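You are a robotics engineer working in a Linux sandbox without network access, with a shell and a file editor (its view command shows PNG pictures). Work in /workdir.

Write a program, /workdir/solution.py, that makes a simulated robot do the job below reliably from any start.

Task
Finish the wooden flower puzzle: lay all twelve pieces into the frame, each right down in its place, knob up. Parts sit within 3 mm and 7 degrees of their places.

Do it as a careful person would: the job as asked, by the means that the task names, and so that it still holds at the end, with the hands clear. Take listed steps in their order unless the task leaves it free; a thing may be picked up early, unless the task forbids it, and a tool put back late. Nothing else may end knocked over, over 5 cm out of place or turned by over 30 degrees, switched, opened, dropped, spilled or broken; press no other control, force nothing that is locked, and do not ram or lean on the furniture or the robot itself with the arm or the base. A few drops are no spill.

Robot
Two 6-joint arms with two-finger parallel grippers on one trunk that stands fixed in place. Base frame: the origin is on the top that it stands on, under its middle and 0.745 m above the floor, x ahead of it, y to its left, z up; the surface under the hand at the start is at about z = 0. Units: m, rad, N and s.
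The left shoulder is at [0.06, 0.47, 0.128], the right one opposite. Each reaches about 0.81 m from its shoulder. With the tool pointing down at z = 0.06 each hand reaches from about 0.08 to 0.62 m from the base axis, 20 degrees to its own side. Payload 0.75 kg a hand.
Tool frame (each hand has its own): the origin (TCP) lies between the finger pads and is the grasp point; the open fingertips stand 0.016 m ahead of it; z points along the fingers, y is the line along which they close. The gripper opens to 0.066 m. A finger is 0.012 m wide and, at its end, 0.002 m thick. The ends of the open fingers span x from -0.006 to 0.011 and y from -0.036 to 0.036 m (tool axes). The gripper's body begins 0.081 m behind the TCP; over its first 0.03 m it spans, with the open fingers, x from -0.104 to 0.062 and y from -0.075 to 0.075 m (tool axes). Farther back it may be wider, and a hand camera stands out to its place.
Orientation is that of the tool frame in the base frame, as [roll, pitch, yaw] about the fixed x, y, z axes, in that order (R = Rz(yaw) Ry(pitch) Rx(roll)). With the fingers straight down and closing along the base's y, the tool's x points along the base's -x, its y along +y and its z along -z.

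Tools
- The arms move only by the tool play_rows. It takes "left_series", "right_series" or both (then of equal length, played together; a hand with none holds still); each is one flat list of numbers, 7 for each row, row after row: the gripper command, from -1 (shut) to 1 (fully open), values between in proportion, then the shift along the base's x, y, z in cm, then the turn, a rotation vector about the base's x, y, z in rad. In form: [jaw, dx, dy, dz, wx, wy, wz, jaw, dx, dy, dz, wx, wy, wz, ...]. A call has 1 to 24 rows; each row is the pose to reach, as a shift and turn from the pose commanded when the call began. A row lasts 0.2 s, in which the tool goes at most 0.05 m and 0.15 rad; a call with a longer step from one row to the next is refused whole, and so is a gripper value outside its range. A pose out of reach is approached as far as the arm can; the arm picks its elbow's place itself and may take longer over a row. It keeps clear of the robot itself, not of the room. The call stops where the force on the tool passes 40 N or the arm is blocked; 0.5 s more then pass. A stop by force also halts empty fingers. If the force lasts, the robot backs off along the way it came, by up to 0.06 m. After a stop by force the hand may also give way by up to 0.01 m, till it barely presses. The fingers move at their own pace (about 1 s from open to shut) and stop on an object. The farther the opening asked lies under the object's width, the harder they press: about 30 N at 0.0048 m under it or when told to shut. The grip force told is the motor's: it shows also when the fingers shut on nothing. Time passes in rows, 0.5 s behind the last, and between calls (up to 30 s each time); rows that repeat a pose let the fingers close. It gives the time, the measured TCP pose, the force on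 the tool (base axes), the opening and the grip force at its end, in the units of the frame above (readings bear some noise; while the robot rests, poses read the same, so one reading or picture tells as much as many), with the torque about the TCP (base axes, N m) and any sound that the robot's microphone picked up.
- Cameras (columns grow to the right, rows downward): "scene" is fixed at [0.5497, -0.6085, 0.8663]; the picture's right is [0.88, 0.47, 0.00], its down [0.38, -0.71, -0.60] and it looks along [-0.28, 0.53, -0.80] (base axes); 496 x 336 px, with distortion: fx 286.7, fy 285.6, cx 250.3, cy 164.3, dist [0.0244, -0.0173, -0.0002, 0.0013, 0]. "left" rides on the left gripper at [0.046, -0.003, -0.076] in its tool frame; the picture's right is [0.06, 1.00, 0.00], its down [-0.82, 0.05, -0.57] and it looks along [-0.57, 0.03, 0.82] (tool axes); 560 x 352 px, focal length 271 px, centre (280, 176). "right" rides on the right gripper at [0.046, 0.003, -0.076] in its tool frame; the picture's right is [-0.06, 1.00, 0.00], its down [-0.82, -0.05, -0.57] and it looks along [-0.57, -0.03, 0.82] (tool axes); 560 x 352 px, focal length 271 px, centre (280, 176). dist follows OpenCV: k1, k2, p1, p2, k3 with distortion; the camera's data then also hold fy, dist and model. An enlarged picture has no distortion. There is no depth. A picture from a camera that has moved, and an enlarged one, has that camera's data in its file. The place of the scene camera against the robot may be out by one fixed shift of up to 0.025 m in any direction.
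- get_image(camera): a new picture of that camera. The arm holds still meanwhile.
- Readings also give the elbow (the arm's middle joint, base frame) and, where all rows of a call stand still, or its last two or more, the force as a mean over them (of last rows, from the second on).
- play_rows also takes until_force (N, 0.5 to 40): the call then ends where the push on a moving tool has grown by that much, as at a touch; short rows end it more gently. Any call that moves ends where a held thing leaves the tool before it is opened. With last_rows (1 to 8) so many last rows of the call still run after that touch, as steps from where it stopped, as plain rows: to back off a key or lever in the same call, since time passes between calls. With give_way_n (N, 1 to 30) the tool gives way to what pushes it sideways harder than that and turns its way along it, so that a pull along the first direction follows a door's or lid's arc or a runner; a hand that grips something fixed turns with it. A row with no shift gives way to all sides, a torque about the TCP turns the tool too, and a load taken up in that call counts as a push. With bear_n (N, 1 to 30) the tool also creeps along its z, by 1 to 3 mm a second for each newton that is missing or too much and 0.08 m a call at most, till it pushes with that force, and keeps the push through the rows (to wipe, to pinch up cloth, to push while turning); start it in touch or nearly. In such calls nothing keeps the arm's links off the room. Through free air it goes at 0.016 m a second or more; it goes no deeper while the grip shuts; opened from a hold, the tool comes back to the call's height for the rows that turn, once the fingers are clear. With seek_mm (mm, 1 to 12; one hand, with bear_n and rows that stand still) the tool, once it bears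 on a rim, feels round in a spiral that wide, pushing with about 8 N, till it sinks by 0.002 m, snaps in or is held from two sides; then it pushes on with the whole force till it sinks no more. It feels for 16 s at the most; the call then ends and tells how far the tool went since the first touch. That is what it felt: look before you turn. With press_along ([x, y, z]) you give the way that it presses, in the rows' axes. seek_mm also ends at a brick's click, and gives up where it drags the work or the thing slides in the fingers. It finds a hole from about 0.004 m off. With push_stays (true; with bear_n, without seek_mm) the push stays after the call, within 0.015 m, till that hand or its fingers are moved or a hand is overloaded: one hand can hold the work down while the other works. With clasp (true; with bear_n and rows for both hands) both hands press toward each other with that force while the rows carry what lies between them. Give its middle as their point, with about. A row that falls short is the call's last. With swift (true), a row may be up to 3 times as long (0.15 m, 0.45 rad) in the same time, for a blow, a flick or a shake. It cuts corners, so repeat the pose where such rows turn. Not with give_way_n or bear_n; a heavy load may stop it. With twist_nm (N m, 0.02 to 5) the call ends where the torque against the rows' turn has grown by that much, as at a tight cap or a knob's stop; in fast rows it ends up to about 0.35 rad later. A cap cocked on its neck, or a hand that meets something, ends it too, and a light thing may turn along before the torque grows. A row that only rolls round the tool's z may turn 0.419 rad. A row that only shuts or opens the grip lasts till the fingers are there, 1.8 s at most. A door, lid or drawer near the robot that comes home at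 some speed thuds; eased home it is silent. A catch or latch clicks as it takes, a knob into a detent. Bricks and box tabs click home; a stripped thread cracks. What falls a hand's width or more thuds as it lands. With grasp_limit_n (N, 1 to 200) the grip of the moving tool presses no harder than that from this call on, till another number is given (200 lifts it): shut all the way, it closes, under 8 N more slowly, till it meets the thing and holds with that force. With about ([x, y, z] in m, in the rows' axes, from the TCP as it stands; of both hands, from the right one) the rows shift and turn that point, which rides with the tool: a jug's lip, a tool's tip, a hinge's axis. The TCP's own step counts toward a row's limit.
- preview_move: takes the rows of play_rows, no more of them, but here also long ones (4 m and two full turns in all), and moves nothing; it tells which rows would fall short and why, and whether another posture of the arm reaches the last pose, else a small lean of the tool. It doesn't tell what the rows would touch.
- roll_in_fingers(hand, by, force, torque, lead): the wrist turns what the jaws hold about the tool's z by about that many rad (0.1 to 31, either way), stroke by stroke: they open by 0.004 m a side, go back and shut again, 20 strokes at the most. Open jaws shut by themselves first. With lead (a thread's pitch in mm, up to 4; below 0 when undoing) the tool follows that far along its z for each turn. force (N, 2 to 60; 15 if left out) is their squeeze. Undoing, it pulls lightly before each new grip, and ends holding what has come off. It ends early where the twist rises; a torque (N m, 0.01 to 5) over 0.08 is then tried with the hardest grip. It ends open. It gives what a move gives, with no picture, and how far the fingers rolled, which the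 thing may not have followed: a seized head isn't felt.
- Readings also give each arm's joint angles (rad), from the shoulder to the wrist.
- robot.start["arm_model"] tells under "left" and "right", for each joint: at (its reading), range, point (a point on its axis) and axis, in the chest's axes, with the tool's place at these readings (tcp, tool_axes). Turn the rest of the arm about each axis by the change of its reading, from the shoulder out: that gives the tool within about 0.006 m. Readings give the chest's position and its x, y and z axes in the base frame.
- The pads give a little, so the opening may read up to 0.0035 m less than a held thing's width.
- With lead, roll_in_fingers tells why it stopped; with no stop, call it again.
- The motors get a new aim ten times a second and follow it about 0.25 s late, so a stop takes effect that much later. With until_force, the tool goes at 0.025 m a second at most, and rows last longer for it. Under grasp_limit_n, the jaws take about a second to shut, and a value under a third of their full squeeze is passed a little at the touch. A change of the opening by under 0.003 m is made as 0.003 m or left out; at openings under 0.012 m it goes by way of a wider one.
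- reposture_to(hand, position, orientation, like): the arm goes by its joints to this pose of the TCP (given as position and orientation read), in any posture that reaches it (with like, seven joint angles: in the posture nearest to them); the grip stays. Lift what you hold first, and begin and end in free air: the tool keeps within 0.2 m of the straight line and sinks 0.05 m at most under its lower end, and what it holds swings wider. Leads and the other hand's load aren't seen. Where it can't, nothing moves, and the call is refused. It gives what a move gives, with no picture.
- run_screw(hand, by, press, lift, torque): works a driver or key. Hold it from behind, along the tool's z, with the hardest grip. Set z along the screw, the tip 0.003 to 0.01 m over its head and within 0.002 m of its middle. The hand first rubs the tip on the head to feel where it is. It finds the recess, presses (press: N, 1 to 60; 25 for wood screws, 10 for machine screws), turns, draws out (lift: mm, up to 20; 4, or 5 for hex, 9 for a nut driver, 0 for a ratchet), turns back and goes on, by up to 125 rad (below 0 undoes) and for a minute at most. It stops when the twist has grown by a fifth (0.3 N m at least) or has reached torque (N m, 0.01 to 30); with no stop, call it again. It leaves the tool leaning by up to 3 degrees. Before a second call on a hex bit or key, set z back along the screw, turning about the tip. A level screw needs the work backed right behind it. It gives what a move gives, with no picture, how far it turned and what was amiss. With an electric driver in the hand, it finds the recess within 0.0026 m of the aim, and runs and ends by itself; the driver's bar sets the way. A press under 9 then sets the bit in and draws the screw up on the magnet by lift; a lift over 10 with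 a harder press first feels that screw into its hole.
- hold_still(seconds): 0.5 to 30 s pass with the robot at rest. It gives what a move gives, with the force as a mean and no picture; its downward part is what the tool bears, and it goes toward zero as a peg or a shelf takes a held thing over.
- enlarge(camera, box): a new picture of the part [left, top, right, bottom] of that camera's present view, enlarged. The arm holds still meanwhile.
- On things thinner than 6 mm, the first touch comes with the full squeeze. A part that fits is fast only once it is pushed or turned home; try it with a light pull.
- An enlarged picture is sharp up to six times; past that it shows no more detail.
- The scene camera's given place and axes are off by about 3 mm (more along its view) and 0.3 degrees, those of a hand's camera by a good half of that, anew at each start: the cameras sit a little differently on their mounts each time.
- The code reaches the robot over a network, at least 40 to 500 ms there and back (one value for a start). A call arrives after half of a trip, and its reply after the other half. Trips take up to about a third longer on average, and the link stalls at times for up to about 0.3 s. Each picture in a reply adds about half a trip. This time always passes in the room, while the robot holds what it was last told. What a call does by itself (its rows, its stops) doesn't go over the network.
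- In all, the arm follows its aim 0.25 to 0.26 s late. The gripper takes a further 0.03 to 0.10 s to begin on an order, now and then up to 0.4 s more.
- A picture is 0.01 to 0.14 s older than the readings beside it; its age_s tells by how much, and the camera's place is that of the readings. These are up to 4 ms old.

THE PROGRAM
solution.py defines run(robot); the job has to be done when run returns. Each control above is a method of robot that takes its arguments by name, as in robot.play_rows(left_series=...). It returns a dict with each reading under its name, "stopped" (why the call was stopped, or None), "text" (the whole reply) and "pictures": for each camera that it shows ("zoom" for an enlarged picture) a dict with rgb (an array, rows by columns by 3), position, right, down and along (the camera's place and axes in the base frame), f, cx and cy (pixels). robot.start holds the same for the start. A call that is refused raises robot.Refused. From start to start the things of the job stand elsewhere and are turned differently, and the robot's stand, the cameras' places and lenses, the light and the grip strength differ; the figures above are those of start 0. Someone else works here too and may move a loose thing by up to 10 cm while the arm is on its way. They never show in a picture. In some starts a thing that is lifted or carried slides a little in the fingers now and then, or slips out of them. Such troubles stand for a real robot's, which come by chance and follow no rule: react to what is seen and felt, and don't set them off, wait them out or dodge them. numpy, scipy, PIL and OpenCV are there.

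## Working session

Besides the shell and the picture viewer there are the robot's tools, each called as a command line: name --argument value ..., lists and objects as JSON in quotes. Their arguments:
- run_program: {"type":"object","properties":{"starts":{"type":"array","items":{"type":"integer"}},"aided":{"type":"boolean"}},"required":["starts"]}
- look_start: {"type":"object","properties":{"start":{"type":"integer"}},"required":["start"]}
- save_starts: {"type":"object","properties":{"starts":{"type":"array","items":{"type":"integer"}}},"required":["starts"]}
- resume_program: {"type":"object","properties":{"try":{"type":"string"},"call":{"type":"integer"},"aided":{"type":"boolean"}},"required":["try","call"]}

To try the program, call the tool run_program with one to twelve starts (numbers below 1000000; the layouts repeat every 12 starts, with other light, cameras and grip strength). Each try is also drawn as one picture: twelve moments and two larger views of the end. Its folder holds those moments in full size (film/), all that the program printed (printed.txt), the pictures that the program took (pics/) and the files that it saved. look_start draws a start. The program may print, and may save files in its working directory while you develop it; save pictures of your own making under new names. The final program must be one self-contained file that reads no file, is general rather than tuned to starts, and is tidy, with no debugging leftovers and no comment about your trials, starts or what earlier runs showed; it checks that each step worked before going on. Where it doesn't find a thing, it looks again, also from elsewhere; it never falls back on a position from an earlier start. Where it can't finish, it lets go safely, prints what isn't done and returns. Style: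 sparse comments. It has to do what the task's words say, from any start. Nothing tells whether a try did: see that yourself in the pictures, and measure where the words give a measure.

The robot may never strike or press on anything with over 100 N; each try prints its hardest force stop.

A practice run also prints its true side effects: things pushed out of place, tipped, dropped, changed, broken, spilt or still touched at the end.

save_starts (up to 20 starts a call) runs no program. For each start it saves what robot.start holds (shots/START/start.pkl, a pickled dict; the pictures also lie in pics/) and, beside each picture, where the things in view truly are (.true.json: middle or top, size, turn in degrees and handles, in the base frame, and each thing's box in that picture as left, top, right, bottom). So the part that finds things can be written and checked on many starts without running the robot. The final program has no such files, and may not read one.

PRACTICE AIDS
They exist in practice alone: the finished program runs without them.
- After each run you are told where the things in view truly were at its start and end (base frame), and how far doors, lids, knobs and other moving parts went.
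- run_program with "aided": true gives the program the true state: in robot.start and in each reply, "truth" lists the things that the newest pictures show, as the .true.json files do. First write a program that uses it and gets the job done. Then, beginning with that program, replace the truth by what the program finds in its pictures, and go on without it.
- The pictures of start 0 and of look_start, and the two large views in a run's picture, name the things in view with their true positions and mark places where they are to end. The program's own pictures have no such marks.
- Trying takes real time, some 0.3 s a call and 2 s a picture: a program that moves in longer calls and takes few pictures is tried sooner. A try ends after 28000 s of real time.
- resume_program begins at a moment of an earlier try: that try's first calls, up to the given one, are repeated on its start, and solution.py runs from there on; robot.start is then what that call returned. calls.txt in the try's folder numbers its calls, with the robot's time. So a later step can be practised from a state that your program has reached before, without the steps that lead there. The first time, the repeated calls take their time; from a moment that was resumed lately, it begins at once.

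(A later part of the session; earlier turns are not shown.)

```bash
cd /workdir && wc -l src/*.py dev/hooks.py && cat src/a_geometry.py src/b_puzzle.py src/c_vision.py
```

```text
  120 src/a_geometry.py
   85 src/b_puzzle.py
  256 src/c_vision.py
  121 src/d_pieces.py
  223 src/e_arm.py
  169 src/f_scene.py
  127 src/g_plan.py
  448 src/h_job.py
   29 dev/hooks.py
 1578 total
"""Lays the twelve pieces of the wooden flower puzzle into their frame. Lengths are in mm."""
import copy

import cv2
import numpy as np
from numpy.lib.stride_tricks import sliding_window_view
from scipy.optimize import least_squares, linear_sum_assignment, minimize
from scipy.spatial.transform import Rotation


class Setback(Exception):
    """A step did not work out."""


# ---------------------------------------------------------------- poses and polygons


def pose(shift=(0, 0, 0), turn=(0, 0, 0)):
    T = np.eye(4)
    T[:3, :3] = cv2.Rodrigues(np.array(turn, float))[0]
    T[:3, 3] = shift
    return T


def flat(x, y, yaw, z=0.0):
    return pose((x, y, z), (0, 0, yaw))


def inv(T):
    out = np.eye(4)
    out[:3, :3] = T[:3, :3].T
    out[:3, 3] = -T[:3, :3].T @ T[:3, 3]
    return out


def apply(T, points):
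    return np.asarray(points, float) @ T[:3, :3].T + T[:3, 3]


def rotvec(T):
    return Rotation.from_matrix(T[:3, :3]).as_rotvec()


def twist(T):
    return np.r_[T[:3, 3], rotvec(T)]


def difference(A, B):
    """Shift and turn from B to A, in the outer axes."""
    return np.r_[A[:3, 3] - B[:3, 3], rotvec(A @ inv(B))]


def yaw_of(T):
    return np.arctan2(T[1, 0] - T[0, 1], T[0, 0] + T[1, 1])


def tilt_of(T):
    return np.arccos(np.clip(T[2, 2], -1, 1))


def levelled(T, z):
    return flat(T[0, 3], T[1, 3], yaw_of(T), z)


def raised(T, height):
    return pose((0, 0, height)) @ T


def distance(A, B):
    return np.hypot(*(A[:2, 3] - B[:2, 3]))


def wrap(angle, period=2 * np.pi):
    return (angle + period / 2) % period - period / 2


def unit(v):
    return v / np.maximum(np.linalg.norm(v, axis=-1, keepdims=True), 1e-9)


def lift(points, z=0.0):
    return np.c_[points, np.full(len(points), z)]


def put(T, polygon):
    return apply(T, lift(polygon))[:, :2]


def polar(radius, degrees):
    return np.c_[radius * np.cos(np.radians(degrees)), radius * np.sin(np.radians(degrees))]


def outward(tangent):
    return tangent[..., ::-1] * [1, -1]


def shrunk(polygon, by):
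    after = outward(unit(np.roll(polygon, -1, 0) - polygon))
    before = np.roll(after, 1, 0)
    return polygon - by * (before + after) / (1 + (before * after).sum(1, keepdims=True))


def depth_in(polygon, points):
    contour = polygon.astype('f4')
    return np.array([cv2.pointPolygonTest(contour, (float(p[0]), float(p[1])), True) for p in points])


def walk(polygon, step, closed=True, margin=0.8):
    """Points along the sides of a polygon, and their outward normals."""
    points, normals = [], []
    for a, b in zip(polygon, np.roll(polygon, -1, 0) if closed else polygon[1:]):
        length = np.linalg.norm(b - a) - 2 * margin
        if length > 0.3:
            count = max(1, round(length / step))
            for s in margin + (np.arange(count) + 0.5) * length / count:
                points.append(a + unit(b - a) * s)
                normals.append(outward(unit(b - a)))
    return np.array(points), np.array(normals)


# ---------------------------------------------------------------- the puzzle
# Frame axes: origin in the middle of the top face, x toward the flower.
# Piece axes: origin on the top face under the knob, x toward the tip.

FRAME_HEIGHT, RECESS_DEPTH, BOARD_HEIGHT = 18.0, 5.4, 8.0
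THICKNESS, CLEARANCE, LINE_INSET, LINE_WIDTH = 7.0, 0.5, 0.72, 0.65
KNOB_HEIGHT, KNOB_NECK, KNOB_RADIUS, KNOB_ROUNDING = 19.7, 8.5, 6.0, 1.6
FRAME_OUTLINE = np.array([(-140, -105), (140, -105), (140, 105), (-140, 105)], float)
STEMS = [((-3.7, 0), (20, 10.7)), ((-46, -0.3), (-48.8, -17.7)), ((-88.5, -36.7), (-85.5, -45)),
         ((-78.2, -59.7), (-69.8, -68.3)), ((-18.5, -14), (9.5, -31.5))]
CLOUDS = [(-123.5, 90.5, 14, 4.9), (-106.3, 86.3, 17, 5.8), (106.7, 94.8, 11.3, 3.9), (120.7, 90.6, 12.8, 4.4),
          (102.7, -69.5, 29.7, 6.5)]


def colour(*rgb):
    return np.log(np.array(rgb, float) + 20)


CREAM, PEACH, PINK, CLOUD = colour(235, 226, 212), colour(228, 180, 140), colour(232, 122, 148), colour(238, 234, 224)
FLOOR, WALL, INK, TABLE = colour(215, 185, 130), colour(135, 100, 60), colour(90, 70, 60), colour(150, 152, 147)
LINE, KNOB, AROUND = colour(70, 60, 45), colour(175, 125, 85), colour(160, 140, 110)
PAINT = {'yellow': colour(215, 185, 55), 'orange': colour(225, 135, 70), 'green': colour(90, 160, 80),
         'brown': colour(150, 92, 58)}


def wave(x):
    return -16.8 + 2.9 * np.sin(x * np.pi / 20)


def print_colour(points):
    k = np.clip(points[:, 1:2] / 105, 0, 1)
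    return np.where(points[:, 1:2] < wave(points[:, :1]), PINK, CREAM * (1 - k) + PEACH * k)


class Kind:
    """A shape of piece: the dark line printed round its face, other prints, and its places in the frame."""

    def __init__(self, name, paint, line, places, marks=(), dots=(), symmetry=1):
        self.name, self.paint, self.line, self.places = name, paint, line, places
        self.marks, self.dots, self.symmetry = np.array(marks, float), dots, symmetry
        self.outline = shrunk(line, -LINE_INSET)
        self.radius = np.linalg.norm(self.outline, axis=1).max()

    def recess(self, place):
        return put(place, shrunk(self.outline, -CLEARANCE))


def seat(x, y, degrees):
    return flat(x, y, np.radians(degrees), THICKNESS - RECESS_DEPTH)


def mirrored(x, y):
    return np.array([(a, -b) for a, b in zip(x, y)] + [(a, b) for a, b in zip(x[::-1], y[::-1]) if b], float)


def leaf(name, place, x, y):
    length = x[-1] - x[0] + 0.95
    veins = [((x[0] + 1, 0), (0.52 * length, 0))]
    veins += [((at * length, 0), ((at + 0.148) * length, side * 0.56 * max(y))) for at in (-0.3, -0.1, 0.1) for side in (-1, 1)]
    return Kind(name, 'green', mirrored(x, y), [place], veins)


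FLOWER = seat(72.08, 36.04, 22.0)
PETAL = Kind('petal', 'yellow', mirrored([-17.9, 0.4, 9.6, 16.31, 22.01], [9.93, 20.53, 17.63, 10.6, 0]),
             [FLOWER @ flat(0, 0, k * np.pi / 3) @ pose((37.2, 0, 0)) for k in range(6)],
             [((8.9, 4.9), (13.95, 5.9)), ((10.0, 0), (16.9, 0)), ((8.9, -4.9), (13.95, -5.9))])
MIDDLE = Kind('middle', 'orange', polar(19.92, np.arange(30, 390, 60)), [FLOWER], dots=polar(12.35, np.arange(0, 360, 30)),
              symmetry=6)
STALK = Kind('stalk', 'brown', np.array([
    (39.12, 1.25), (11.76, 4.98), (-15.92, 6.13), (-43.2, 4.18), (-69.59, -1.23), (-69.61, -16.35), (-43.5, -9.72),
    (-15.68, -6.38), (11.58, -6.28), (39.7, -8.81), (65.17, -13.12), (65.18, -4.51)]), [seat(-60.78, -33.84, 38.95)])
LEAVES = [leaf('large leaf', seat(-29.03, -73.04, -8.0), [-35.99, -30.92, -21.61, -7.8, 8.4, 27.94, 50.27],
               [3.57, 10.57, 16.24, 18.99, 17.48, 11.1, 0.46]),
          leaf('long leaf', seat(-98.9, -4.14, 108.0), [-32.79, -28.3, -19.68, -7.13, 7.86, 25.51, 45.76],
               [2.62, 7.64, 12.06, 14.05, 12.85, 8.16, 0.15]),
          leaf('broad leaf', seat(-41.92, 26.02, 80.0), [-25.1, -21.56, -15.18, -5.45, 5.9, 19.65, 35.11],
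               [3.52, 9.78, 14.94, 17.48, 16.08, 10.07, 0.42]),
          leaf('small leaf', seat(29.97, -40.0, -20.0), [-20.87, -18.05, -12.59, -4.63, 4.82, 16.23, 29.4],
               [2.35, 6.6, 10.22, 11.97, 11.01, 6.91, 0.05])]
KINDS = LEAVES + [STALK, PETAL, MIDDLE]
LOBE = shrunk(PETAL.outline, -CLEARANCE / 2)[1:7]
RECESSES = [k.recess(k.places[0]) for k in LEAVES + [STALK]]
RECESSES.append(shrunk(np.vstack([put(T, LOBE) for T in PETAL.places]), -CLEARANCE / 2))


# ---------------------------------------------------------------- fitting edge models to pictures


class Edges:
    """Edge samples. Going along its normal, each has a colour step at `first` and another at `second`.
    The second step of a wall shows only when the wall faces the camera. A `plain` one has even paint before it."""

    FIELDS = ('first', 'second', 'normal', 'tangent', 'before', 'between', 'after', 'wall', 'plain', 'weight')

    def __init__(self, first, second, normal, before, between, after, wall=False, plain=False, weight=1.0, tangent=None):
        count = len(first)
        self.first, self.second = first, second
        self.normal = normal if normal.shape[1] == 3 else lift(normal)
        self.tangent = np.cross((0, 0, 1), self.normal) if tangent is None else np.broadcast_to(tangent, (count, 3))
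        self.before, self.between, self.after = (np.broadcast_to(c, (count, 3)) for c in (before, between, after))
        self.wall, self.plain, self.weight = (np.broadcast_to(v, count) for v in (wall, plain, weight))

    @staticmethod
    def join(parts):
        return Edges(**{name: np.concatenate([getattr(p, name) for p in parts]) for name in Edges.FIELDS})

    def only(self, keep):
        return Edges(**{name: getattr(self, name)[keep] for name in Edges.FIELDS})

    def moved(self, T):
        out = self.only(slice(None))
        out.first, out.second = apply(T, self.first), apply(T, self.second)
        out.normal, out.tangent = self.normal @ T[:3, :3].T, self.tangent @ T[:3, :3].T
        return out


def stroke(points, normals, width, ground, ink):
    return Edges(lift(points - width / 2 * normals), lift(points + width / 2 * normals), normals, ground, ink, ground)


def frame_edges():
    points, normals = walk(FRAME_OUTLINE, 5)
    parts = [Edges(lift(points), lift(points, -FRAME_HEIGHT), normals, print_colour(points), WALL, TABLE, True, weight=0.0)]
    for recess in RECESSES:
        points, normals = walk(recess, 3)
        parts.append(Edges(lift(points), lift(points, -RECESS_DEPTH), -normals, print_colour(points), WALL, FLOOR, True))
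    x = np.arange(-138, 139, 3.0)
    points, normals = np.c_[x, wave(x)], unit(np.c_[wave(x - 0.5) - wave(x + 0.5), np.ones(len(x))])
    clear = np.all([depth_in(recess, points) < -3 for recess in RECESSES], 0)
    parts.append(Edges(lift(points), lift(points), normals, PINK, CREAM, CREAM).only(clear))
    for stem in STEMS:
        points, normals = walk(np.array(stem), 3, False, 2)
        parts.append(stroke(points, normals, 2.1, print_colour(points), INK))
    for x, y, a, b in CLOUDS:
        ring = polar(1.0, np.linspace(0, 360, int(1.5 * a), endpoint=False))
        points = ring * (a, b) + (x, y)
        clear = np.all([np.hypot(*((points - c[:2]) / np.add(c[2:], 1.5)).T) > 1 for c in CLOUDS if c[0] != x], 0)
        ground = print_colour(points)
        parts.append(Edges(lift(points), lift(points), unit(ring / (a, b)), CLOUD, ground, ground).only(clear))
    return Edges.join(parts)


FRAME_EDGES = frame_edges()
FINGER_BLADE = np.array([(8.3, 0, 16.6), (8.3, 2.2, 16.6), (-2.3, 0, 16.6), (-2.3, 2.2, 16.6), (19, 0, -28), (-16, 0, -60),
                         (19, 70, -28), (-16, 70, -60)], float)


class View:
    """A picture, with the camera's pose in the world and the part of it that the fingers leave free."""

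    def __init__(self, picture, camera, mount, opening):
        self.rgb, self.f = picture['rgb'], picture['f']
        self.centre = np.array([picture['cx'], picture['cy']]) - 0.5
        self.camera, self.zoom = camera, picture['f'] / 271
        self.log = np.log(self.rgb.astype('f4') + 20)
        self.blurs = {}
        self.free = cv2.dilate((self.rgb.min(2) < 248).astype('u1'), np.ones((9, 9), 'u1'))
        self.free[[0, 1, -2, -1]] = self.free[:, [0, 1, -2, -1]] = 0
        for side in (-1, 1):
            self.hide(self.free, apply(inv(mount), (FINGER_BLADE + (0, opening / 2, 0)) * (1, side, 1)), 3 * self.zoom)

    def but(self, **changes):
        other = copy.copy(self)
        vars(other).update(changes)
        return other

    def pixels(self, points):
        return self.f * points[..., :2] / np.maximum(points[..., 2:], 3) + self.centre

    def hide(self, mask, points, margin):
        hull = cv2.convexHull(np.clip(self.pixels(points), -2e4, 2e4).round().astype('i4'))
        cv2.fillConvexPoly(mask, hull, 0)
        cv2.polylines(mask, [hull], True, 0, int(2 * margin + 1))

    def blurred(self, sigma):
        if sigma not in self.blurs:
            self.blurs[sigma] = cv2.GaussianBlur(self.log, (0, 0), sigma)
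        return self.blurs[sigma]

    def on_plane(self, pixels, z):
        rays = lift((np.atleast_2d(pixels) - self.centre) / self.f, 1.0) @ self.camera[:3, :3].T
        return self.camera[:3, 3] + rays * (z - self.camera[2, 3]) / np.minimum(rays[:, 2:], -0.05)

    def sees(self, points):
        points = apply(inv(self.camera), points)
        return (points[:, 2] > 20) & (sample(self.free, self.pixels(points)[None], True)[0] > 0)


def sample(image, pixels, nearest=False):
    pixels = np.ascontiguousarray(pixels, 'f4')
    return cv2.remap(image, pixels, None, cv2.INTER_NEAREST if nearest else cv2.INTER_LINEAR, borderMode=cv2.BORDER_REPLICATE)


def responses(view, edges, T, reach, sigma):
    """How well the picture shows each visible edge sample at each offset along its normal. T is in camera axes."""
    X = apply(T, edges.first)
    at = view.pixels(X)
    seen = np.flatnonzero((X[:, 2] > 20) & (sample(view.free, at[None], True)[0] > 0))
    if len(seen) < 6:
        return None
    X, at, R = X[seen], at[seen], T[:3, :3].T
    along = unit(view.pixels(X + 0.1 * edges.tangent[seen] @ R) - at)
    across = outward(along)
    across *= np.sign(((view.pixels(X + 0.1 * edges.normal[seen] @ R) - at) * across).sum(1, keepdims=True))
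    gap = ((view.pixels(apply(T, edges.second[seen])) - at) * across).sum(1)
    hidden = (edges.wall[seen] & (gap <= 0))[:, None]
    gap = np.maximum(gap, 0)
    step1 = np.where(hidden, edges.after[seen], edges.between[seen]) - edges.before[seen]
    step2 = np.where(hidden, 0, edges.after[seen] - edges.between[seen]) * edges.weight[seen, None]
    spacing = 0.6 * sigma
    count, lead = int(np.ceil(reach / spacing)) + 2, int(2.4 * view.f / X[:, 2].mean() / spacing)
    lead *= bool(lead > 6 and edges.plain.any())
    offsets = np.arange(-count - lead, count + 1) * spacing
    image, aside, slopes = view.blurred(sigma), 1.2 * sigma * along[:, None], []
    for step, shift in ((step1, 0 * gap), (step2, gap)):
        where = at[:, None] + (offsets + shift[:, None])[..., None] * across[:, None]
        profile = np.einsum('ndc,nc->nd', sample(image, where - aside) + sample(image, where + aside), step)
        slopes.append(1.2 * (profile[:, 2:] - profile[:, :-2]))
    response, offsets = (slopes[0] + slopes[1])[:, lead:], offsets[lead + 1:-1]
    if lead:
        response -= edges.plain[seen, None] * sliding_window_view(np.abs(slopes[0][:, :-7]), lead - 6, 1).max(2)
    overlap = np.exp(-0.35 * (gap / sigma) ** 2)
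    size = np.sqrt(np.maximum((step1 ** 2 + step2 ** 2 + 2 * overlap[:, None] * step1 * step2).sum(1), 0.02))
    response *= sample(view.free, at[:, None] + offsets[:, None] * across[:, None], True)
    return seen, X, across, offsets, response / (size * (0.5 * size + 0.05))[:, None]


def nearest_peaks(offsets, response, reach):
    inner = response[:, 1:-1]
    quality = np.tanh(inner) * ((inner > response[:, :-2]) & (inner >= response[:, 2:]))
    best = np.argmax(quality / (1 + (offsets[1:-1] / reach) ** 2), 1)
    rows = np.arange(len(best))
    a, b, c = (response[rows, best + k] for k in range(3))
    between = np.clip(0.5 * (a - c) / np.minimum(a - 2 * b + c, -1e-9), -1, 1)
    return offsets[best + 1] + (offsets[1] - offsets[0]) * between, np.clip(quality[rows, best], 0, 1)


class Fit:
    """A pose, the share of the visible edge samples that agree with it, and their number."""

    def __init__(self, T, score=0.0, count=0):
        self.T, self.score, self.count = T, score, count


def best_of(fits):
    return max(fits, key=lambda f: f.score, default=Fit(None))


def seen_from(edges, T):
    """A model may depend on where the camera is. T is its pose in camera axes."""
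    return edges(inv(T)[:3, 3]) if callable(edges) else edges


def matches(view, edges, T, reach, sigma):
    """For each visible edge sample: how it moves with the pose, how far off its edge is, and how clear that is."""
    T = inv(view.camera) @ T
    model = seen_from(edges, T)
    found = responses(view, model, T, reach, sigma)
    if found is None:
        return np.zeros((0, 6)), [], []
    seen, X, across, offsets, response = found
    pull = np.c_[across, -(across * X[:, :2]).sum(1) / X[:, 2]] * view.f / X[:, 2:] @ T[:3, :3]
    return (np.c_[pull, np.cross(model.first[seen], pull)], *nearest_peaks(offsets, response, reach))


def fit(views, edges, guess, stages, spread, prior=None):
    """Moves a model onto the edges in some pictures. Stages are (reach, blur) in pixels; spread is how far the pose
    may lie from the prior, in the model's own axes."""
    T, prior, stiffness = guess, guess if prior is None else prior, np.diag(1 / np.square(spread))
    for reach, sigma in stages:
        J, offset, quality = map(np.concatenate, zip(*(matches(view, edges, T, reach, sigma) for view in views)))
        if not len(J):
            return Fit(guess)
        home, x = stiffness @ twist(inv(T) @ prior), np.zeros(6)
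        for tolerance in np.geomspace(0.7 * reach, max(0.4, 0.12 * reach), 6):
            weight = (quality / (1 + ((offset - J @ x) / tolerance) ** 2) / (0.5 * sigma)) ** 2
            x = np.linalg.solve(J.T @ (J * weight[:, None]) + stiffness, J.T @ (weight * offset) + home)
        T = T @ pose(x[:3], x[3:])
    agree = quality * np.exp(-((offset - J @ x) / sigma) ** 2)
    return Fit(T, agree.mean(), len(agree))


def narrowing(reach):
    """Stages of a fit that starts this many pixels off."""
    return [(r, max(0.8, round(r / 5, 1))) for r in (reach, 0.7 * reach, 0.5 * reach, 0.35 * reach) if r > 3] + [(3, 0.8), (2, 0.8)]


def slide(view, edges, guesses, reach, sigma):
    """Shifts each guess across the picture to where most of its edges fit; returns these poses, best first."""
    steps = np.arange(-reach, reach + 1e-6, 0.7 * sigma)
    shifts = np.stack(np.meshgrid(steps, steps), -1).reshape(-1, 2)
    out = []
    for guess in guesses:
        T = inv(view.camera) @ guess
        found = responses(view, seen_from(edges, T), T, 1.42 * reach, sigma)
        if found is not None:
            seen, X, across, offsets, response = found
            index = np.rint((across @ shifts.T - offsets[0]) / (offsets[1] - offsets[0])).astype(int)
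            scores = np.take_along_axis(np.clip(np.tanh(response), 0, 1), index, 1).sum(0) / (len(seen) + 10)
            middle = X.mean(0)
            target = middle + np.r_[shifts[scores.argmax()] * middle[2] / view.f, 0]
            out.append((scores.max(), view.camera @ pose(turn=np.cross(unit(middle), unit(target))) @ T))
    return [T for _, T in sorted(out, key=lambda item: -item[0])]


# ---------------------------------------------------------------- finding the frame


def refit_frame(view, edges, guess, reach=36, turn=0.14):
    """Fits the frame with the camera's pose in doubt. The reach is in pixels."""
    about = [view.camera @ pose(turn=(0, 0, a)) @ inv(view.camera) @ guess for a in np.arange(-turn, turn + 1e-6, 0.035)]
    stages = [(16, 2.5), (12, 2.0), (8, 1.5), (5, 1.0), (3, 0.8), (2, 0.8)]
    return best_of(fit([view], edges, T, stages, (50, 50, 50, 0.3, 0.3, 0.3)) for T in slide(view, edges, about, reach, 2.5)[:3])


def find_frame(view, edges):
    """Searches the whole picture for the frame by its pink band."""
    cell, half = 4.0, 45
    x, y = np.meshgrid(np.arange(-100, 800, cell), np.arange(-500, 500, cell))
    ground = np.c_[x.ravel(), y.ravel(), np.full(x.size, FRAME_HEIGHT)]
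    pixels = view.pixels(apply(inv(view.camera), ground)).reshape(*x.shape, 2)
    r, g, b = cv2.split(sample(view.blurred(1.0), pixels))
    pink = np.where((r + b - 2 * g > 0.13) & (b - g > 0.03), 1.0, -1.0).astype('f4') * sample(view.free, pixels, True)
    local = np.stack(np.meshgrid(*[np.arange(-half, half + 1) * cell] * 2), -1).reshape(-1, 2)
    inside = depth_in(FRAME_OUTLINE, local)
    band = (inside > 0) & (local[:, 1] < wave(local[:, 0])) & np.all([depth_in(p, local) < 0 for p in RECESSES], 0)
    template = np.where(band, 1.0, np.where(inside > -12, -0.1, 0)).reshape(2 * half + 1, -1).astype('f4')
    found = []
    for degrees in range(0, 360, 6):
        turned = cv2.warpAffine(template, cv2.getRotationMatrix2D((half, half), -degrees, 1), template.shape)
        scores = cv2.filter2D(pink + 0.6 * np.abs(pink), -1, turned, borderType=cv2.BORDER_CONSTANT)
        k = scores.argmax()
        found.append((scores.max(), flat(*ground[k, :2], np.radians(degrees), FRAME_HEIGHT)))
    found.sort(key=lambda item: -item[0])
    guesses = []
    for score, T in found:
        if score > max(60, 0.7 * found[0][0]) and all(abs(wrap(yaw_of(T) - yaw_of(G))) > 0.3 for G in guesses):
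            guesses.append(T)
    return best_of(refit_frame(view, edges, T, 24 * view.zoom) for T in guesses[:4])
```

```bash
cd /workdir && cat src/d_pieces.py src/e_arm.py
```

```text
# ---------------------------------------------------------------- finding the pieces


def face_edges(kind, sunk=False):
    """The print on a piece. Round a sunk piece, the gap widens the dark line."""
    paint = PAINT[kind.paint]
    points, normals = walk(kind.line, 1.5 + kind.radius / 60, margin=0.6)
    half = LINE_WIDTH / 2 * normals
    parts = [Edges(lift(points - half), lift(points + half + 0.7 * sunk * normals), normals, paint, LINE, AROUND, plain=True, weight=1 - sunk / 2)]
    parts += [stroke(*walk(mark, 3, False), LINE_WIDTH, paint, LINE) for mark in kind.marks]
    for dot in kind.dots:
        normals = unit(np.array([dot, outward(dot)]))
        parts.append(stroke(np.array([dot, dot]), normals, 2.2, paint, LINE))
    return Edges.join(parts)


def behind_knob(points, eye, margin=0.7):
    """Which points the knob hides from the eye, in the piece's axes."""
    rays = eye - points
    top = np.clip((KNOB_HEIGHT - points[:, 2]) / np.maximum(rays[:, 2], 1), 0, 1)
    s = np.clip(-(points[:, :2] * rays[:, :2]).sum(1) / np.maximum((rays[:, :2] ** 2).sum(1), 1e-9), 0, top)
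    return np.linalg.norm(points[:, :2] + s[:, None] * rays[:, :2], axis=1) < KNOB_RADIUS + margin


def knob_edges(kind, eye):
    """The silhouette of the knob's head against the paint."""
    away, round_top = np.degrees(np.arctan2(-eye[1], -eye[0])), np.linspace(-90, 90, 13)
    far, near = polar(1.0, away + round_top), polar(1.0, away + np.linspace(105, 255, 6))
    steep = np.arctan2(np.hypot(*eye[:2]), eye[2]) * np.cos(np.radians(round_top))[:, None]
    top = np.c_[far * (KNOB_RADIUS - KNOB_ROUNDING * (1 - np.cos(steep))), KNOB_HEIGHT - KNOB_ROUNDING * (1 - np.sin(steep))]
    rim = np.r_[top, lift(near * KNOB_RADIUS, KNOB_NECK)]
    sides = np.array([(*far[k] * KNOB_RADIUS, z) for k in (0, -1) for z in (10, 13, 16)])
    paint = PAINT[kind.paint]
    return Edges.join([Edges(rim, rim, np.r_[far, near], KNOB, paint, paint),
                       Edges(sides, sides, unit(sides[:, :2]), KNOB, paint, paint, tangent=(0, 0, 1))])


def piece_edges(kind, knob=True, sunk=False):
    face = face_edges(kind, sunk)

    def model(eye):
        visible = face.only(~behind_knob(face.first, eye))
        return Edges.join([visible, knob_edges(kind, eye)]) if knob else visible
    return model


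TINT = {'green': np.array([-1.0, 1.3, -0.3]), 'yellow': np.array([0.2, 0.6, -0.8]), 'orange': np.array([1.0, -0.3, -0.7]),
        'brown': np.array([1.0, -1.0, -0.3])}
EDGES = {kind: piece_edges(kind) for kind in KINDS}
FACES = {kind: piece_edges(kind, knob=False) for kind in KINDS}
SUNK = {kind: piece_edges(kind, sunk=True) for kind in KINDS}
SUNK_FACES = {kind: face_edges(kind, sunk=True) for kind in KINDS}


def scan(view, kind, point, reach):
    """Level poses near a point at which the kind's printed lines fit the picture, best first."""
    reach, half = int(reach), int(reach + kind.radius + 3)
    x, y = np.meshgrid(*[np.arange(-half, half + 1.0)] * 2)
    X = apply(inv(view.camera), point + np.stack([x, y, 0 * x], -1))
    where = view.pixels(X)
    patch = sample(view.blurred(max(0.3, round(0.6 * view.f / X[half, half, 2], 1))), where)
    free = cv2.erode(sample(view.free, where, True), np.ones((3, 3), 'u1'))
    light, tint = patch[..., :2].mean(2), cv2.GaussianBlur(patch @ TINT[kind.paint].astype('f4'), (0, 0), 1.0)
    xx, xy, yy = (cv2.Sobel(light, -1, *order) / 4 for order in ((2, 0), (1, 1), (0, 2)))
    dx, dy = (cv2.Sobel(tint, -1, *order) / 8 for order in ((1, 0), (0, 1)))
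    c, s = polar(1.0, np.arange(16) * 22.5).T[..., None, None].astype('f4')
    ridge = np.tanh(np.maximum(c * c * xx + 2 * c * s * xy + s * s * yy, 0) / 0.15)
    border = np.tanh(np.maximum(-c * dx - s * dy, 0) / 0.06)
    windows = sliding_window_view(np.r_[0.5 * (ridge + border), ridge] * free, (2 * reach + 1,) * 2, (1, 2))
    parts = [walk(kind.line, kind.radius / 12)] + [walk(mark, kind.radius / 12, False) for mark in kind.marks]
    points, normals = (np.concatenate(p) for p in zip(*parts))
    layer, facing = 16 * (np.arange(len(points)) >= len(parts[0][0])), np.arctan2(normals[:, 1], normals[:, 0])
    found = []
    for yaw in np.arange(0, 2 * np.pi / kind.symmetry, 1.8 / kind.radius):
        u, v = np.rint(put(flat(0, 0, yaw), points)).astype(int).T + half - reach
        scores = windows[layer + np.rint((facing + yaw) * 8 / np.pi).astype(int) % 16, v, u].mean(0)
        row, column = np.unravel_index(scores.argmax(), scores.shape)
        found.append((scores.max(), flat(point[0] + column - reach, point[1] + row - reach, yaw, point[2])))
    return sorted(found, key=lambda item: -item[0])


def fit_piece(view, kind, guess, reach=3.0, spread=(6, 6, 4, 0.2, 0.2, 0.2)):
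    """Fits the face, then the knob too, from several tilts. The reach is in mm."""
    scale = view.f / apply(inv(view.camera), guess[:3, 3])[2]
    face = fit([view], FACES[kind], guess, narrowing(reach * scale), spread)
    best = fit([view], EDGES[kind], face.T, narrowing(2 * scale), spread, prior=guess)
    for tip in polar(0.28, np.arange(0, 360, 60)):
        if 0.2 < best.score < 0.55:
            start = levelled(face.T, face.T[2, 3]) @ pose(turn=(*tip, 0))
            best = best_of([best, fit([view], EDGES[kind], start, narrowing(reach * scale), spread)])
    return best


def search_piece(view, kind, point, reach=14.0, tries=3):
    """The best fit of a kind at any turn, with its knob near a point."""
    found, starts = scan(view, kind, point, reach), []
    for score, T in found:
        apart = all(abs(wrap(yaw_of(T) - yaw_of(S), 2 * np.pi / kind.symmetry)) * kind.radius > 7 for S in starts)
        if apart and score > max(0.12, 0.8 * found[0][0]) and len(starts) < tries:
            starts.append(T)
    return best_of(fit_piece(view, kind, T) for T in starts)


def paint_spots(view):
    """Where patches of the pieces' paints, of about their size, lie on the table."""
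    r, g, b = cv2.split(view.blurred(1.0))
    around = cv2.medianBlur(np.ascontiguousarray(view.rgb[..., 1]), 41)
    masks = {'green': (g - r > 0.07) & (g - b > 0.15),
             'yellow': (g - b - 1.2 * (r - g) > 0.32) & (g - r < 0.05),
             'orange': (r - g > 0.15) & (r - b > 0.62) & (g - b < 3.2 * (r - g)),
             'brown': (r - g > 0.19) & (g - b > 0.1) & (r - b < 0.85) & (g < np.log(around + 20.0) - 0.12)}
    for paint, mask in masks.items():
        mask = cv2.morphologyEx(mask * view.free, cv2.MORPH_OPEN, np.ones((3, 3), 'u1'))
        mask = cv2.morphologyEx(mask, cv2.MORPH_CLOSE, np.ones((7, 7), 'u1'))
        for contour in cv2.findContours(mask, cv2.RETR_EXTERNAL, cv2.CHAIN_APPROX_NONE)[0]:
            ground = view.on_plane(contour[:, 0], BOARD_HEIGHT + THICKNESS)
            shape = cv2.moments(ground[:, :2].astype('f4'))
            if 200 < shape['m00'] < 4500:
                yield paint, np.array([shape['m10'] / shape['m00'], shape['m01'] / shape['m00'], ground[0, 2]])


# ---------------------------------------------------------------- the arms

JOINTS = [0, 1, 3, 4, 5, 6]
FRICTION = np.array([4, 13, 9, 3, 4.5, 3.5]) * 1e-3
OPEN = 66.0
DOWN = pose(turn=(0, np.pi, 0))


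def hand_pose(point, yaw, lean=0.0):
    """The tool pointing down at a point; its camera looks along yaw, and a lean tips the fingers that way too."""
    return pose(point, (0, 0, yaw)) @ pose(turn=(0, -lean, 0)) @ DOWN


def camera_pose(picture):
    T = np.eye(4)
    T[:3, :3] = Rotation.from_matrix(np.array([picture[k] for k in ('right', 'down', 'along')]).T).as_matrix()
    T[:3, 3] = 1000 * np.array(picture['position'])
    return T


def angle_about(axis, u, v):
    return np.arctan2(axis @ np.cross(u, v), u @ v - (u @ axis) * (v @ axis))


class Arm:
    """Poses are true ones: the joints stand `offset` from their readings, and the readings trail the command by
    `sag` plus friction."""

    def __init__(self, robot, side):
        self.robot, self.side = robot, side
        self.sign = 1 if side == 'left' else -1
        model = robot.start['arm_model'][side]
        chest = pose(1000 * np.array(robot.start['chest position']))
        self.at, self.limits = np.array(model['at'])[JOINTS], np.array(model['range'])[JOINTS]
        self.points = apply(chest, 1000 * np.array(model['point'])[JOINTS])
        self.axes = unit(np.array(model['axis'])[JOINTS])
        self.home = chest @ pose(1000 * np.array(model['tcp']), Rotation.from_matrix(np.array(model['tool_axes']).T).as_rotvec())
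        self.offset, self.sag = np.zeros(6), np.zeros(6)
        self.read(robot.start)
        self.command, self.jaw = self.q.copy(), OPEN
        self.first_picture = robot.start['pictures'][side]
        self.read_mount = inv(self.fk(self.q)) @ camera_pose(self.first_picture)
        self.mount, self.sightings = self.read_mount, []

    def fk(self, q, jacobian=False):
        T, axes, points = np.eye(4), [], []
        for axis, point, angle in zip(self.axes, self.points, q - self.at):
            axes.append(T[:3, :3] @ axis)
            points.append(T[:3, :3] @ point + T[:3, 3])
            link = pose(turn=axis * angle)
            link[:3, 3] = point - link[:3, :3] @ point
            T = T @ link
        T = T @ self.home
        return (T, np.r_[np.cross(axes, T[:3, 3] - np.array(points)).T, np.transpose(axes)]) if jacobian else T

    def polish(self, T, q, rounds=2):
        for _ in range(rounds):
            now, J = self.fk(q, True)
            q = q + np.linalg.solve(J, difference(T, now))
        return q

    def ik(self, T):
        """Joint angles with the elbow up and the wrist bent down, or None."""
        shoulder, elbow, wrist = self.points[[1, 2, 4]]
        axes, G = self.axes, T @ inv(self.home)
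        target = apply(G, wrist) - shoulder
        upper, fore = elbow - shoulder, wrist - elbow
        cosine = (target @ target - upper @ upper - fore @ fore) / (2 * np.linalg.norm(upper) * np.linalg.norm(fore))
        if abs(cosine) > 0.995:
            return None
        d = np.zeros(6)
        d[2] = np.arccos(cosine) - angle_about(axes[2], upper, fore)
        d[0] = angle_about(axes[0], wrist - shoulder, target)
        R = pose(turn=axes[0] * d[0])[:3, :3]
        bend = pose(turn=axes[2] * d[2])[:3, :3]
        d[1] = angle_about(axes[1], upper + bend @ fore, R.T @ target)
        rest = (R @ pose(turn=axes[1] * d[1])[:3, :3] @ bend).T @ G[:3, :3]
        d[3] = angle_about(axes[3], axes[5], rest @ axes[5])
        rest = pose(turn=-axes[3] * d[3])[:3, :3] @ rest
        d[4] = angle_about(axes[4], axes[5], rest @ axes[5])
        rest = pose(turn=-axes[4] * d[4])[:3, :3] @ rest
        d[5] = angle_about(axes[5], axes[4], rest @ axes[4])
        return self.polish(T, wrap(self.at + d), 1)

    def joints_for(self, T, margin=0.03):
        """The readings at which the tool is truly at T, or None if that is out of reach."""
        q = self.ik(T)
        if q is None:
            return None
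        q = q - self.offset
        q[5] = wrap(q[5])
        within = np.all((q > self.limits[:, 0] + margin) & (q < self.limits[:, 1] - margin))
        return q if within and 0.4 + margin < q[2] < 2.75 and abs(q[3]) < 1.3 and q[4] > 0.3 else None

    def read(self, reply):
        T = pose(1000 * np.array(reply[self.side + '_position']),
                 Rotation.from_euler('xyz', reply[self.side + '_orientation']).as_rotvec())
        self.q = self.polish(T, np.array(reply[self.side + '_joint angles'])[JOINTS])
        self.opening = 1000 * reply[self.side + '_gripper_width']
        self.upward_force = reply[self.side + '_wrist_force'][2]

    @property
    def tool(self):
        return self.fk(self.q + self.offset)

    def play(self, commands):
        """Plays joint commands as rows."""
        for first in range(0, len(commands), 20):
            rows, start = [], self.fk(self.command)
            for q in commands[first:first + 20]:
                step = difference(self.fk(q), start)
                rows += [2 * self.jaw / OPEN - 1, *(step[:3] / 10), *step[3:]]
            try:
                reply = self.robot.play_rows(**{self.side + '_series': [float(v) for v in rows]})
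            except self.robot.Refused as refusal:
                raise Setback(f'a move was refused: {refusal}')
            self.read(reply)
            self.command = np.array(q)
            if reply['stopped'] or 'out of reach' in reply['text']:
                self.command = self.q + self.sag
                raise Setback(f'a move was cut short: {reply["stopped"] or "out of reach"}')

    def drive(self, path):
        """Follows a path of readings, leading each moving joint by its friction."""
        before, commands = self.q, []
        for a, b in zip([before] + path, path):
            heading = np.sign(b - a) * (np.abs(b - a) > 1e-3)
            commands.append(b + self.sag + heading * FRICTION)
        self.play(self.bridged(commands))
        lag = self.command - self.q
        moved = (np.abs(self.q - before) > 0.004) & (heading != 0)
        self.sag = np.where(moved, 0.3 * self.sag + 0.7 * (lag - heading * FRICTION), self.sag)
        self.sag = np.clip(self.sag, lag - 1.3 * FRICTION, lag + 1.3 * FRICTION)

    def bridged(self, commands):
        out, last = [], self.command
        for q in commands:
            step = difference(self.fk(q), self.fk(last))
            count = int(max(np.linalg.norm(step[:3]) / 46, np.linalg.norm(step[3:]) / 0.14)) + 1
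            out += [last + (q - last) * k / count for k in range(1, count + 1)]
            last = q
        return out

    def line(self, start, end, pace=35.0):
        """Readings along a straight line of the tool, which turns as the joints do."""
        A, B = self.fk(start), self.fk(end)
        turning = sum(np.linalg.norm(rotvec(self.fk(start + (end - start) * (k + 0.25)) @ inv(self.fk(start + (end - start) * k))))
                      for k in np.arange(0, 1, 0.25))
        count = int(max(np.linalg.norm(B[:3, 3] - A[:3, 3]) / pace, turning / 0.13)) + 1
        path = []
        for k in np.arange(1, count + 1) / count:
            q = start + (end - start) * k
            T = self.fk(q)
            T[:3, 3] = A[:3, 3] + (B[:3, 3] - A[:3, 3]) * k
            straight = self.polish(T, q, 3)
            path.append(straight if np.abs(straight - q).max() < 0.8 and 0.35 < straight[2] < 2.8 else q)
        return path

    def move(self, *poses, pace=35.0):
        path = [self.q]
        for T in poses:
            q = self.joints_for(T, 0.0)
            if q is None:
                raise Setback('a pose is out of reach')
            path += self.line(path[-1], q, pace)
        self.drive(path[1:] + path[-1:])

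    def rise(self, height):
        for share in (1.0, 0.6, 0.3):
            if self.joints_for(raised(self.tool, share * height), 0.0) is not None:
                return self.move(raised(self.tool, share * height), pace=12)

    def settle(self, T, within):
        """Corrects the pose by the readings."""
        for _ in range(4):
            error, q = difference(T, self.tool), self.joints_for(T, 0.0)
            if q is not None and (np.linalg.norm(error[:3]) > within or np.linalg.norm(error[3:]) > 0.015 * within):
                self.drive(self.line(self.q, q))

    def nudge(self, step, wrist=(0, 0, 0)):
        """Adds a small shift and turn to the command, and a shift in x, y and yaw that the wrist makes alone."""
        J = self.fk(self.command, True)[1]
        q = self.command + np.linalg.solve(J, step)
        q[3:] += np.linalg.solve(J[[0, 1, 5], 3:], wrist)
        self.play(self.bridged([q]))

    def grip(self, opening):
        self.jaw = opening
        self.play([self.command])

    @property
    def holds_knob(self):
        return self.jaw == 0 and 7 < self.opening < 15

    def look(self, box=None):
        reply = self.robot.get_image(camera=self.side) if box is None else self.robot.enlarge(camera=self.side, box=box)
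        picture = reply['pictures'][self.side if box is None else 'zoom']
        self.q = self.polish(camera_pose(picture) @ inv(self.read_mount), self.q)
        return View(picture, self.tool @ self.mount, self.mount, self.opening)

    def sight(self):
        """The camera's whole field from here, without a picture."""
        return View(self.first_picture, self.tool @ self.mount, self.mount, self.opening)


def calibrate(arms, frame):
    """Fits joint offsets, camera mounts and the frame's place to the arms' sightings of it.
    Returns that place and the largest misfit."""
    def misfit(x):
        where, errors = flat(*x[24:], FRAME_HEIGHT), []
        for arm, own in zip(arms, x[:24].reshape(2, 12)):
            to_tool = inv(arm.read_mount @ pose(own[6:9], own[9:]))
            errors += [difference(where @ camera @ to_tool, arm.fk(q + own[:6])) for q, camera in arm.sightings]
        return np.r_[(np.array(errors) / [0.4, 0.4, 0.4, 0.002, 0.002, 0.002]).ravel(), (x - start) / spread]

    start = np.r_[np.zeros(24), frame[:2, 3], yaw_of(frame)]
    spread = np.r_[[0.03, 0.01, 0.01, 0.06, 0.04, 0.08, 1.5, 1.5, 1.5, 0.003, 0.003, 0.003] * 2, 50, 50, 0.3]
    solved = least_squares(misfit, start, x_scale=spread, loss='soft_l1')
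    for arm, own in zip(arms, solved.x[:24].reshape(2, 12)):
        arm.offset, arm.mount = own[:6], arm.read_mount @ pose(own[6:9], own[9:])
    return flat(*solved.x[24:], FRAME_HEIGHT), 0.4 * np.abs(solved.fun[:-len(start)]).max()
```

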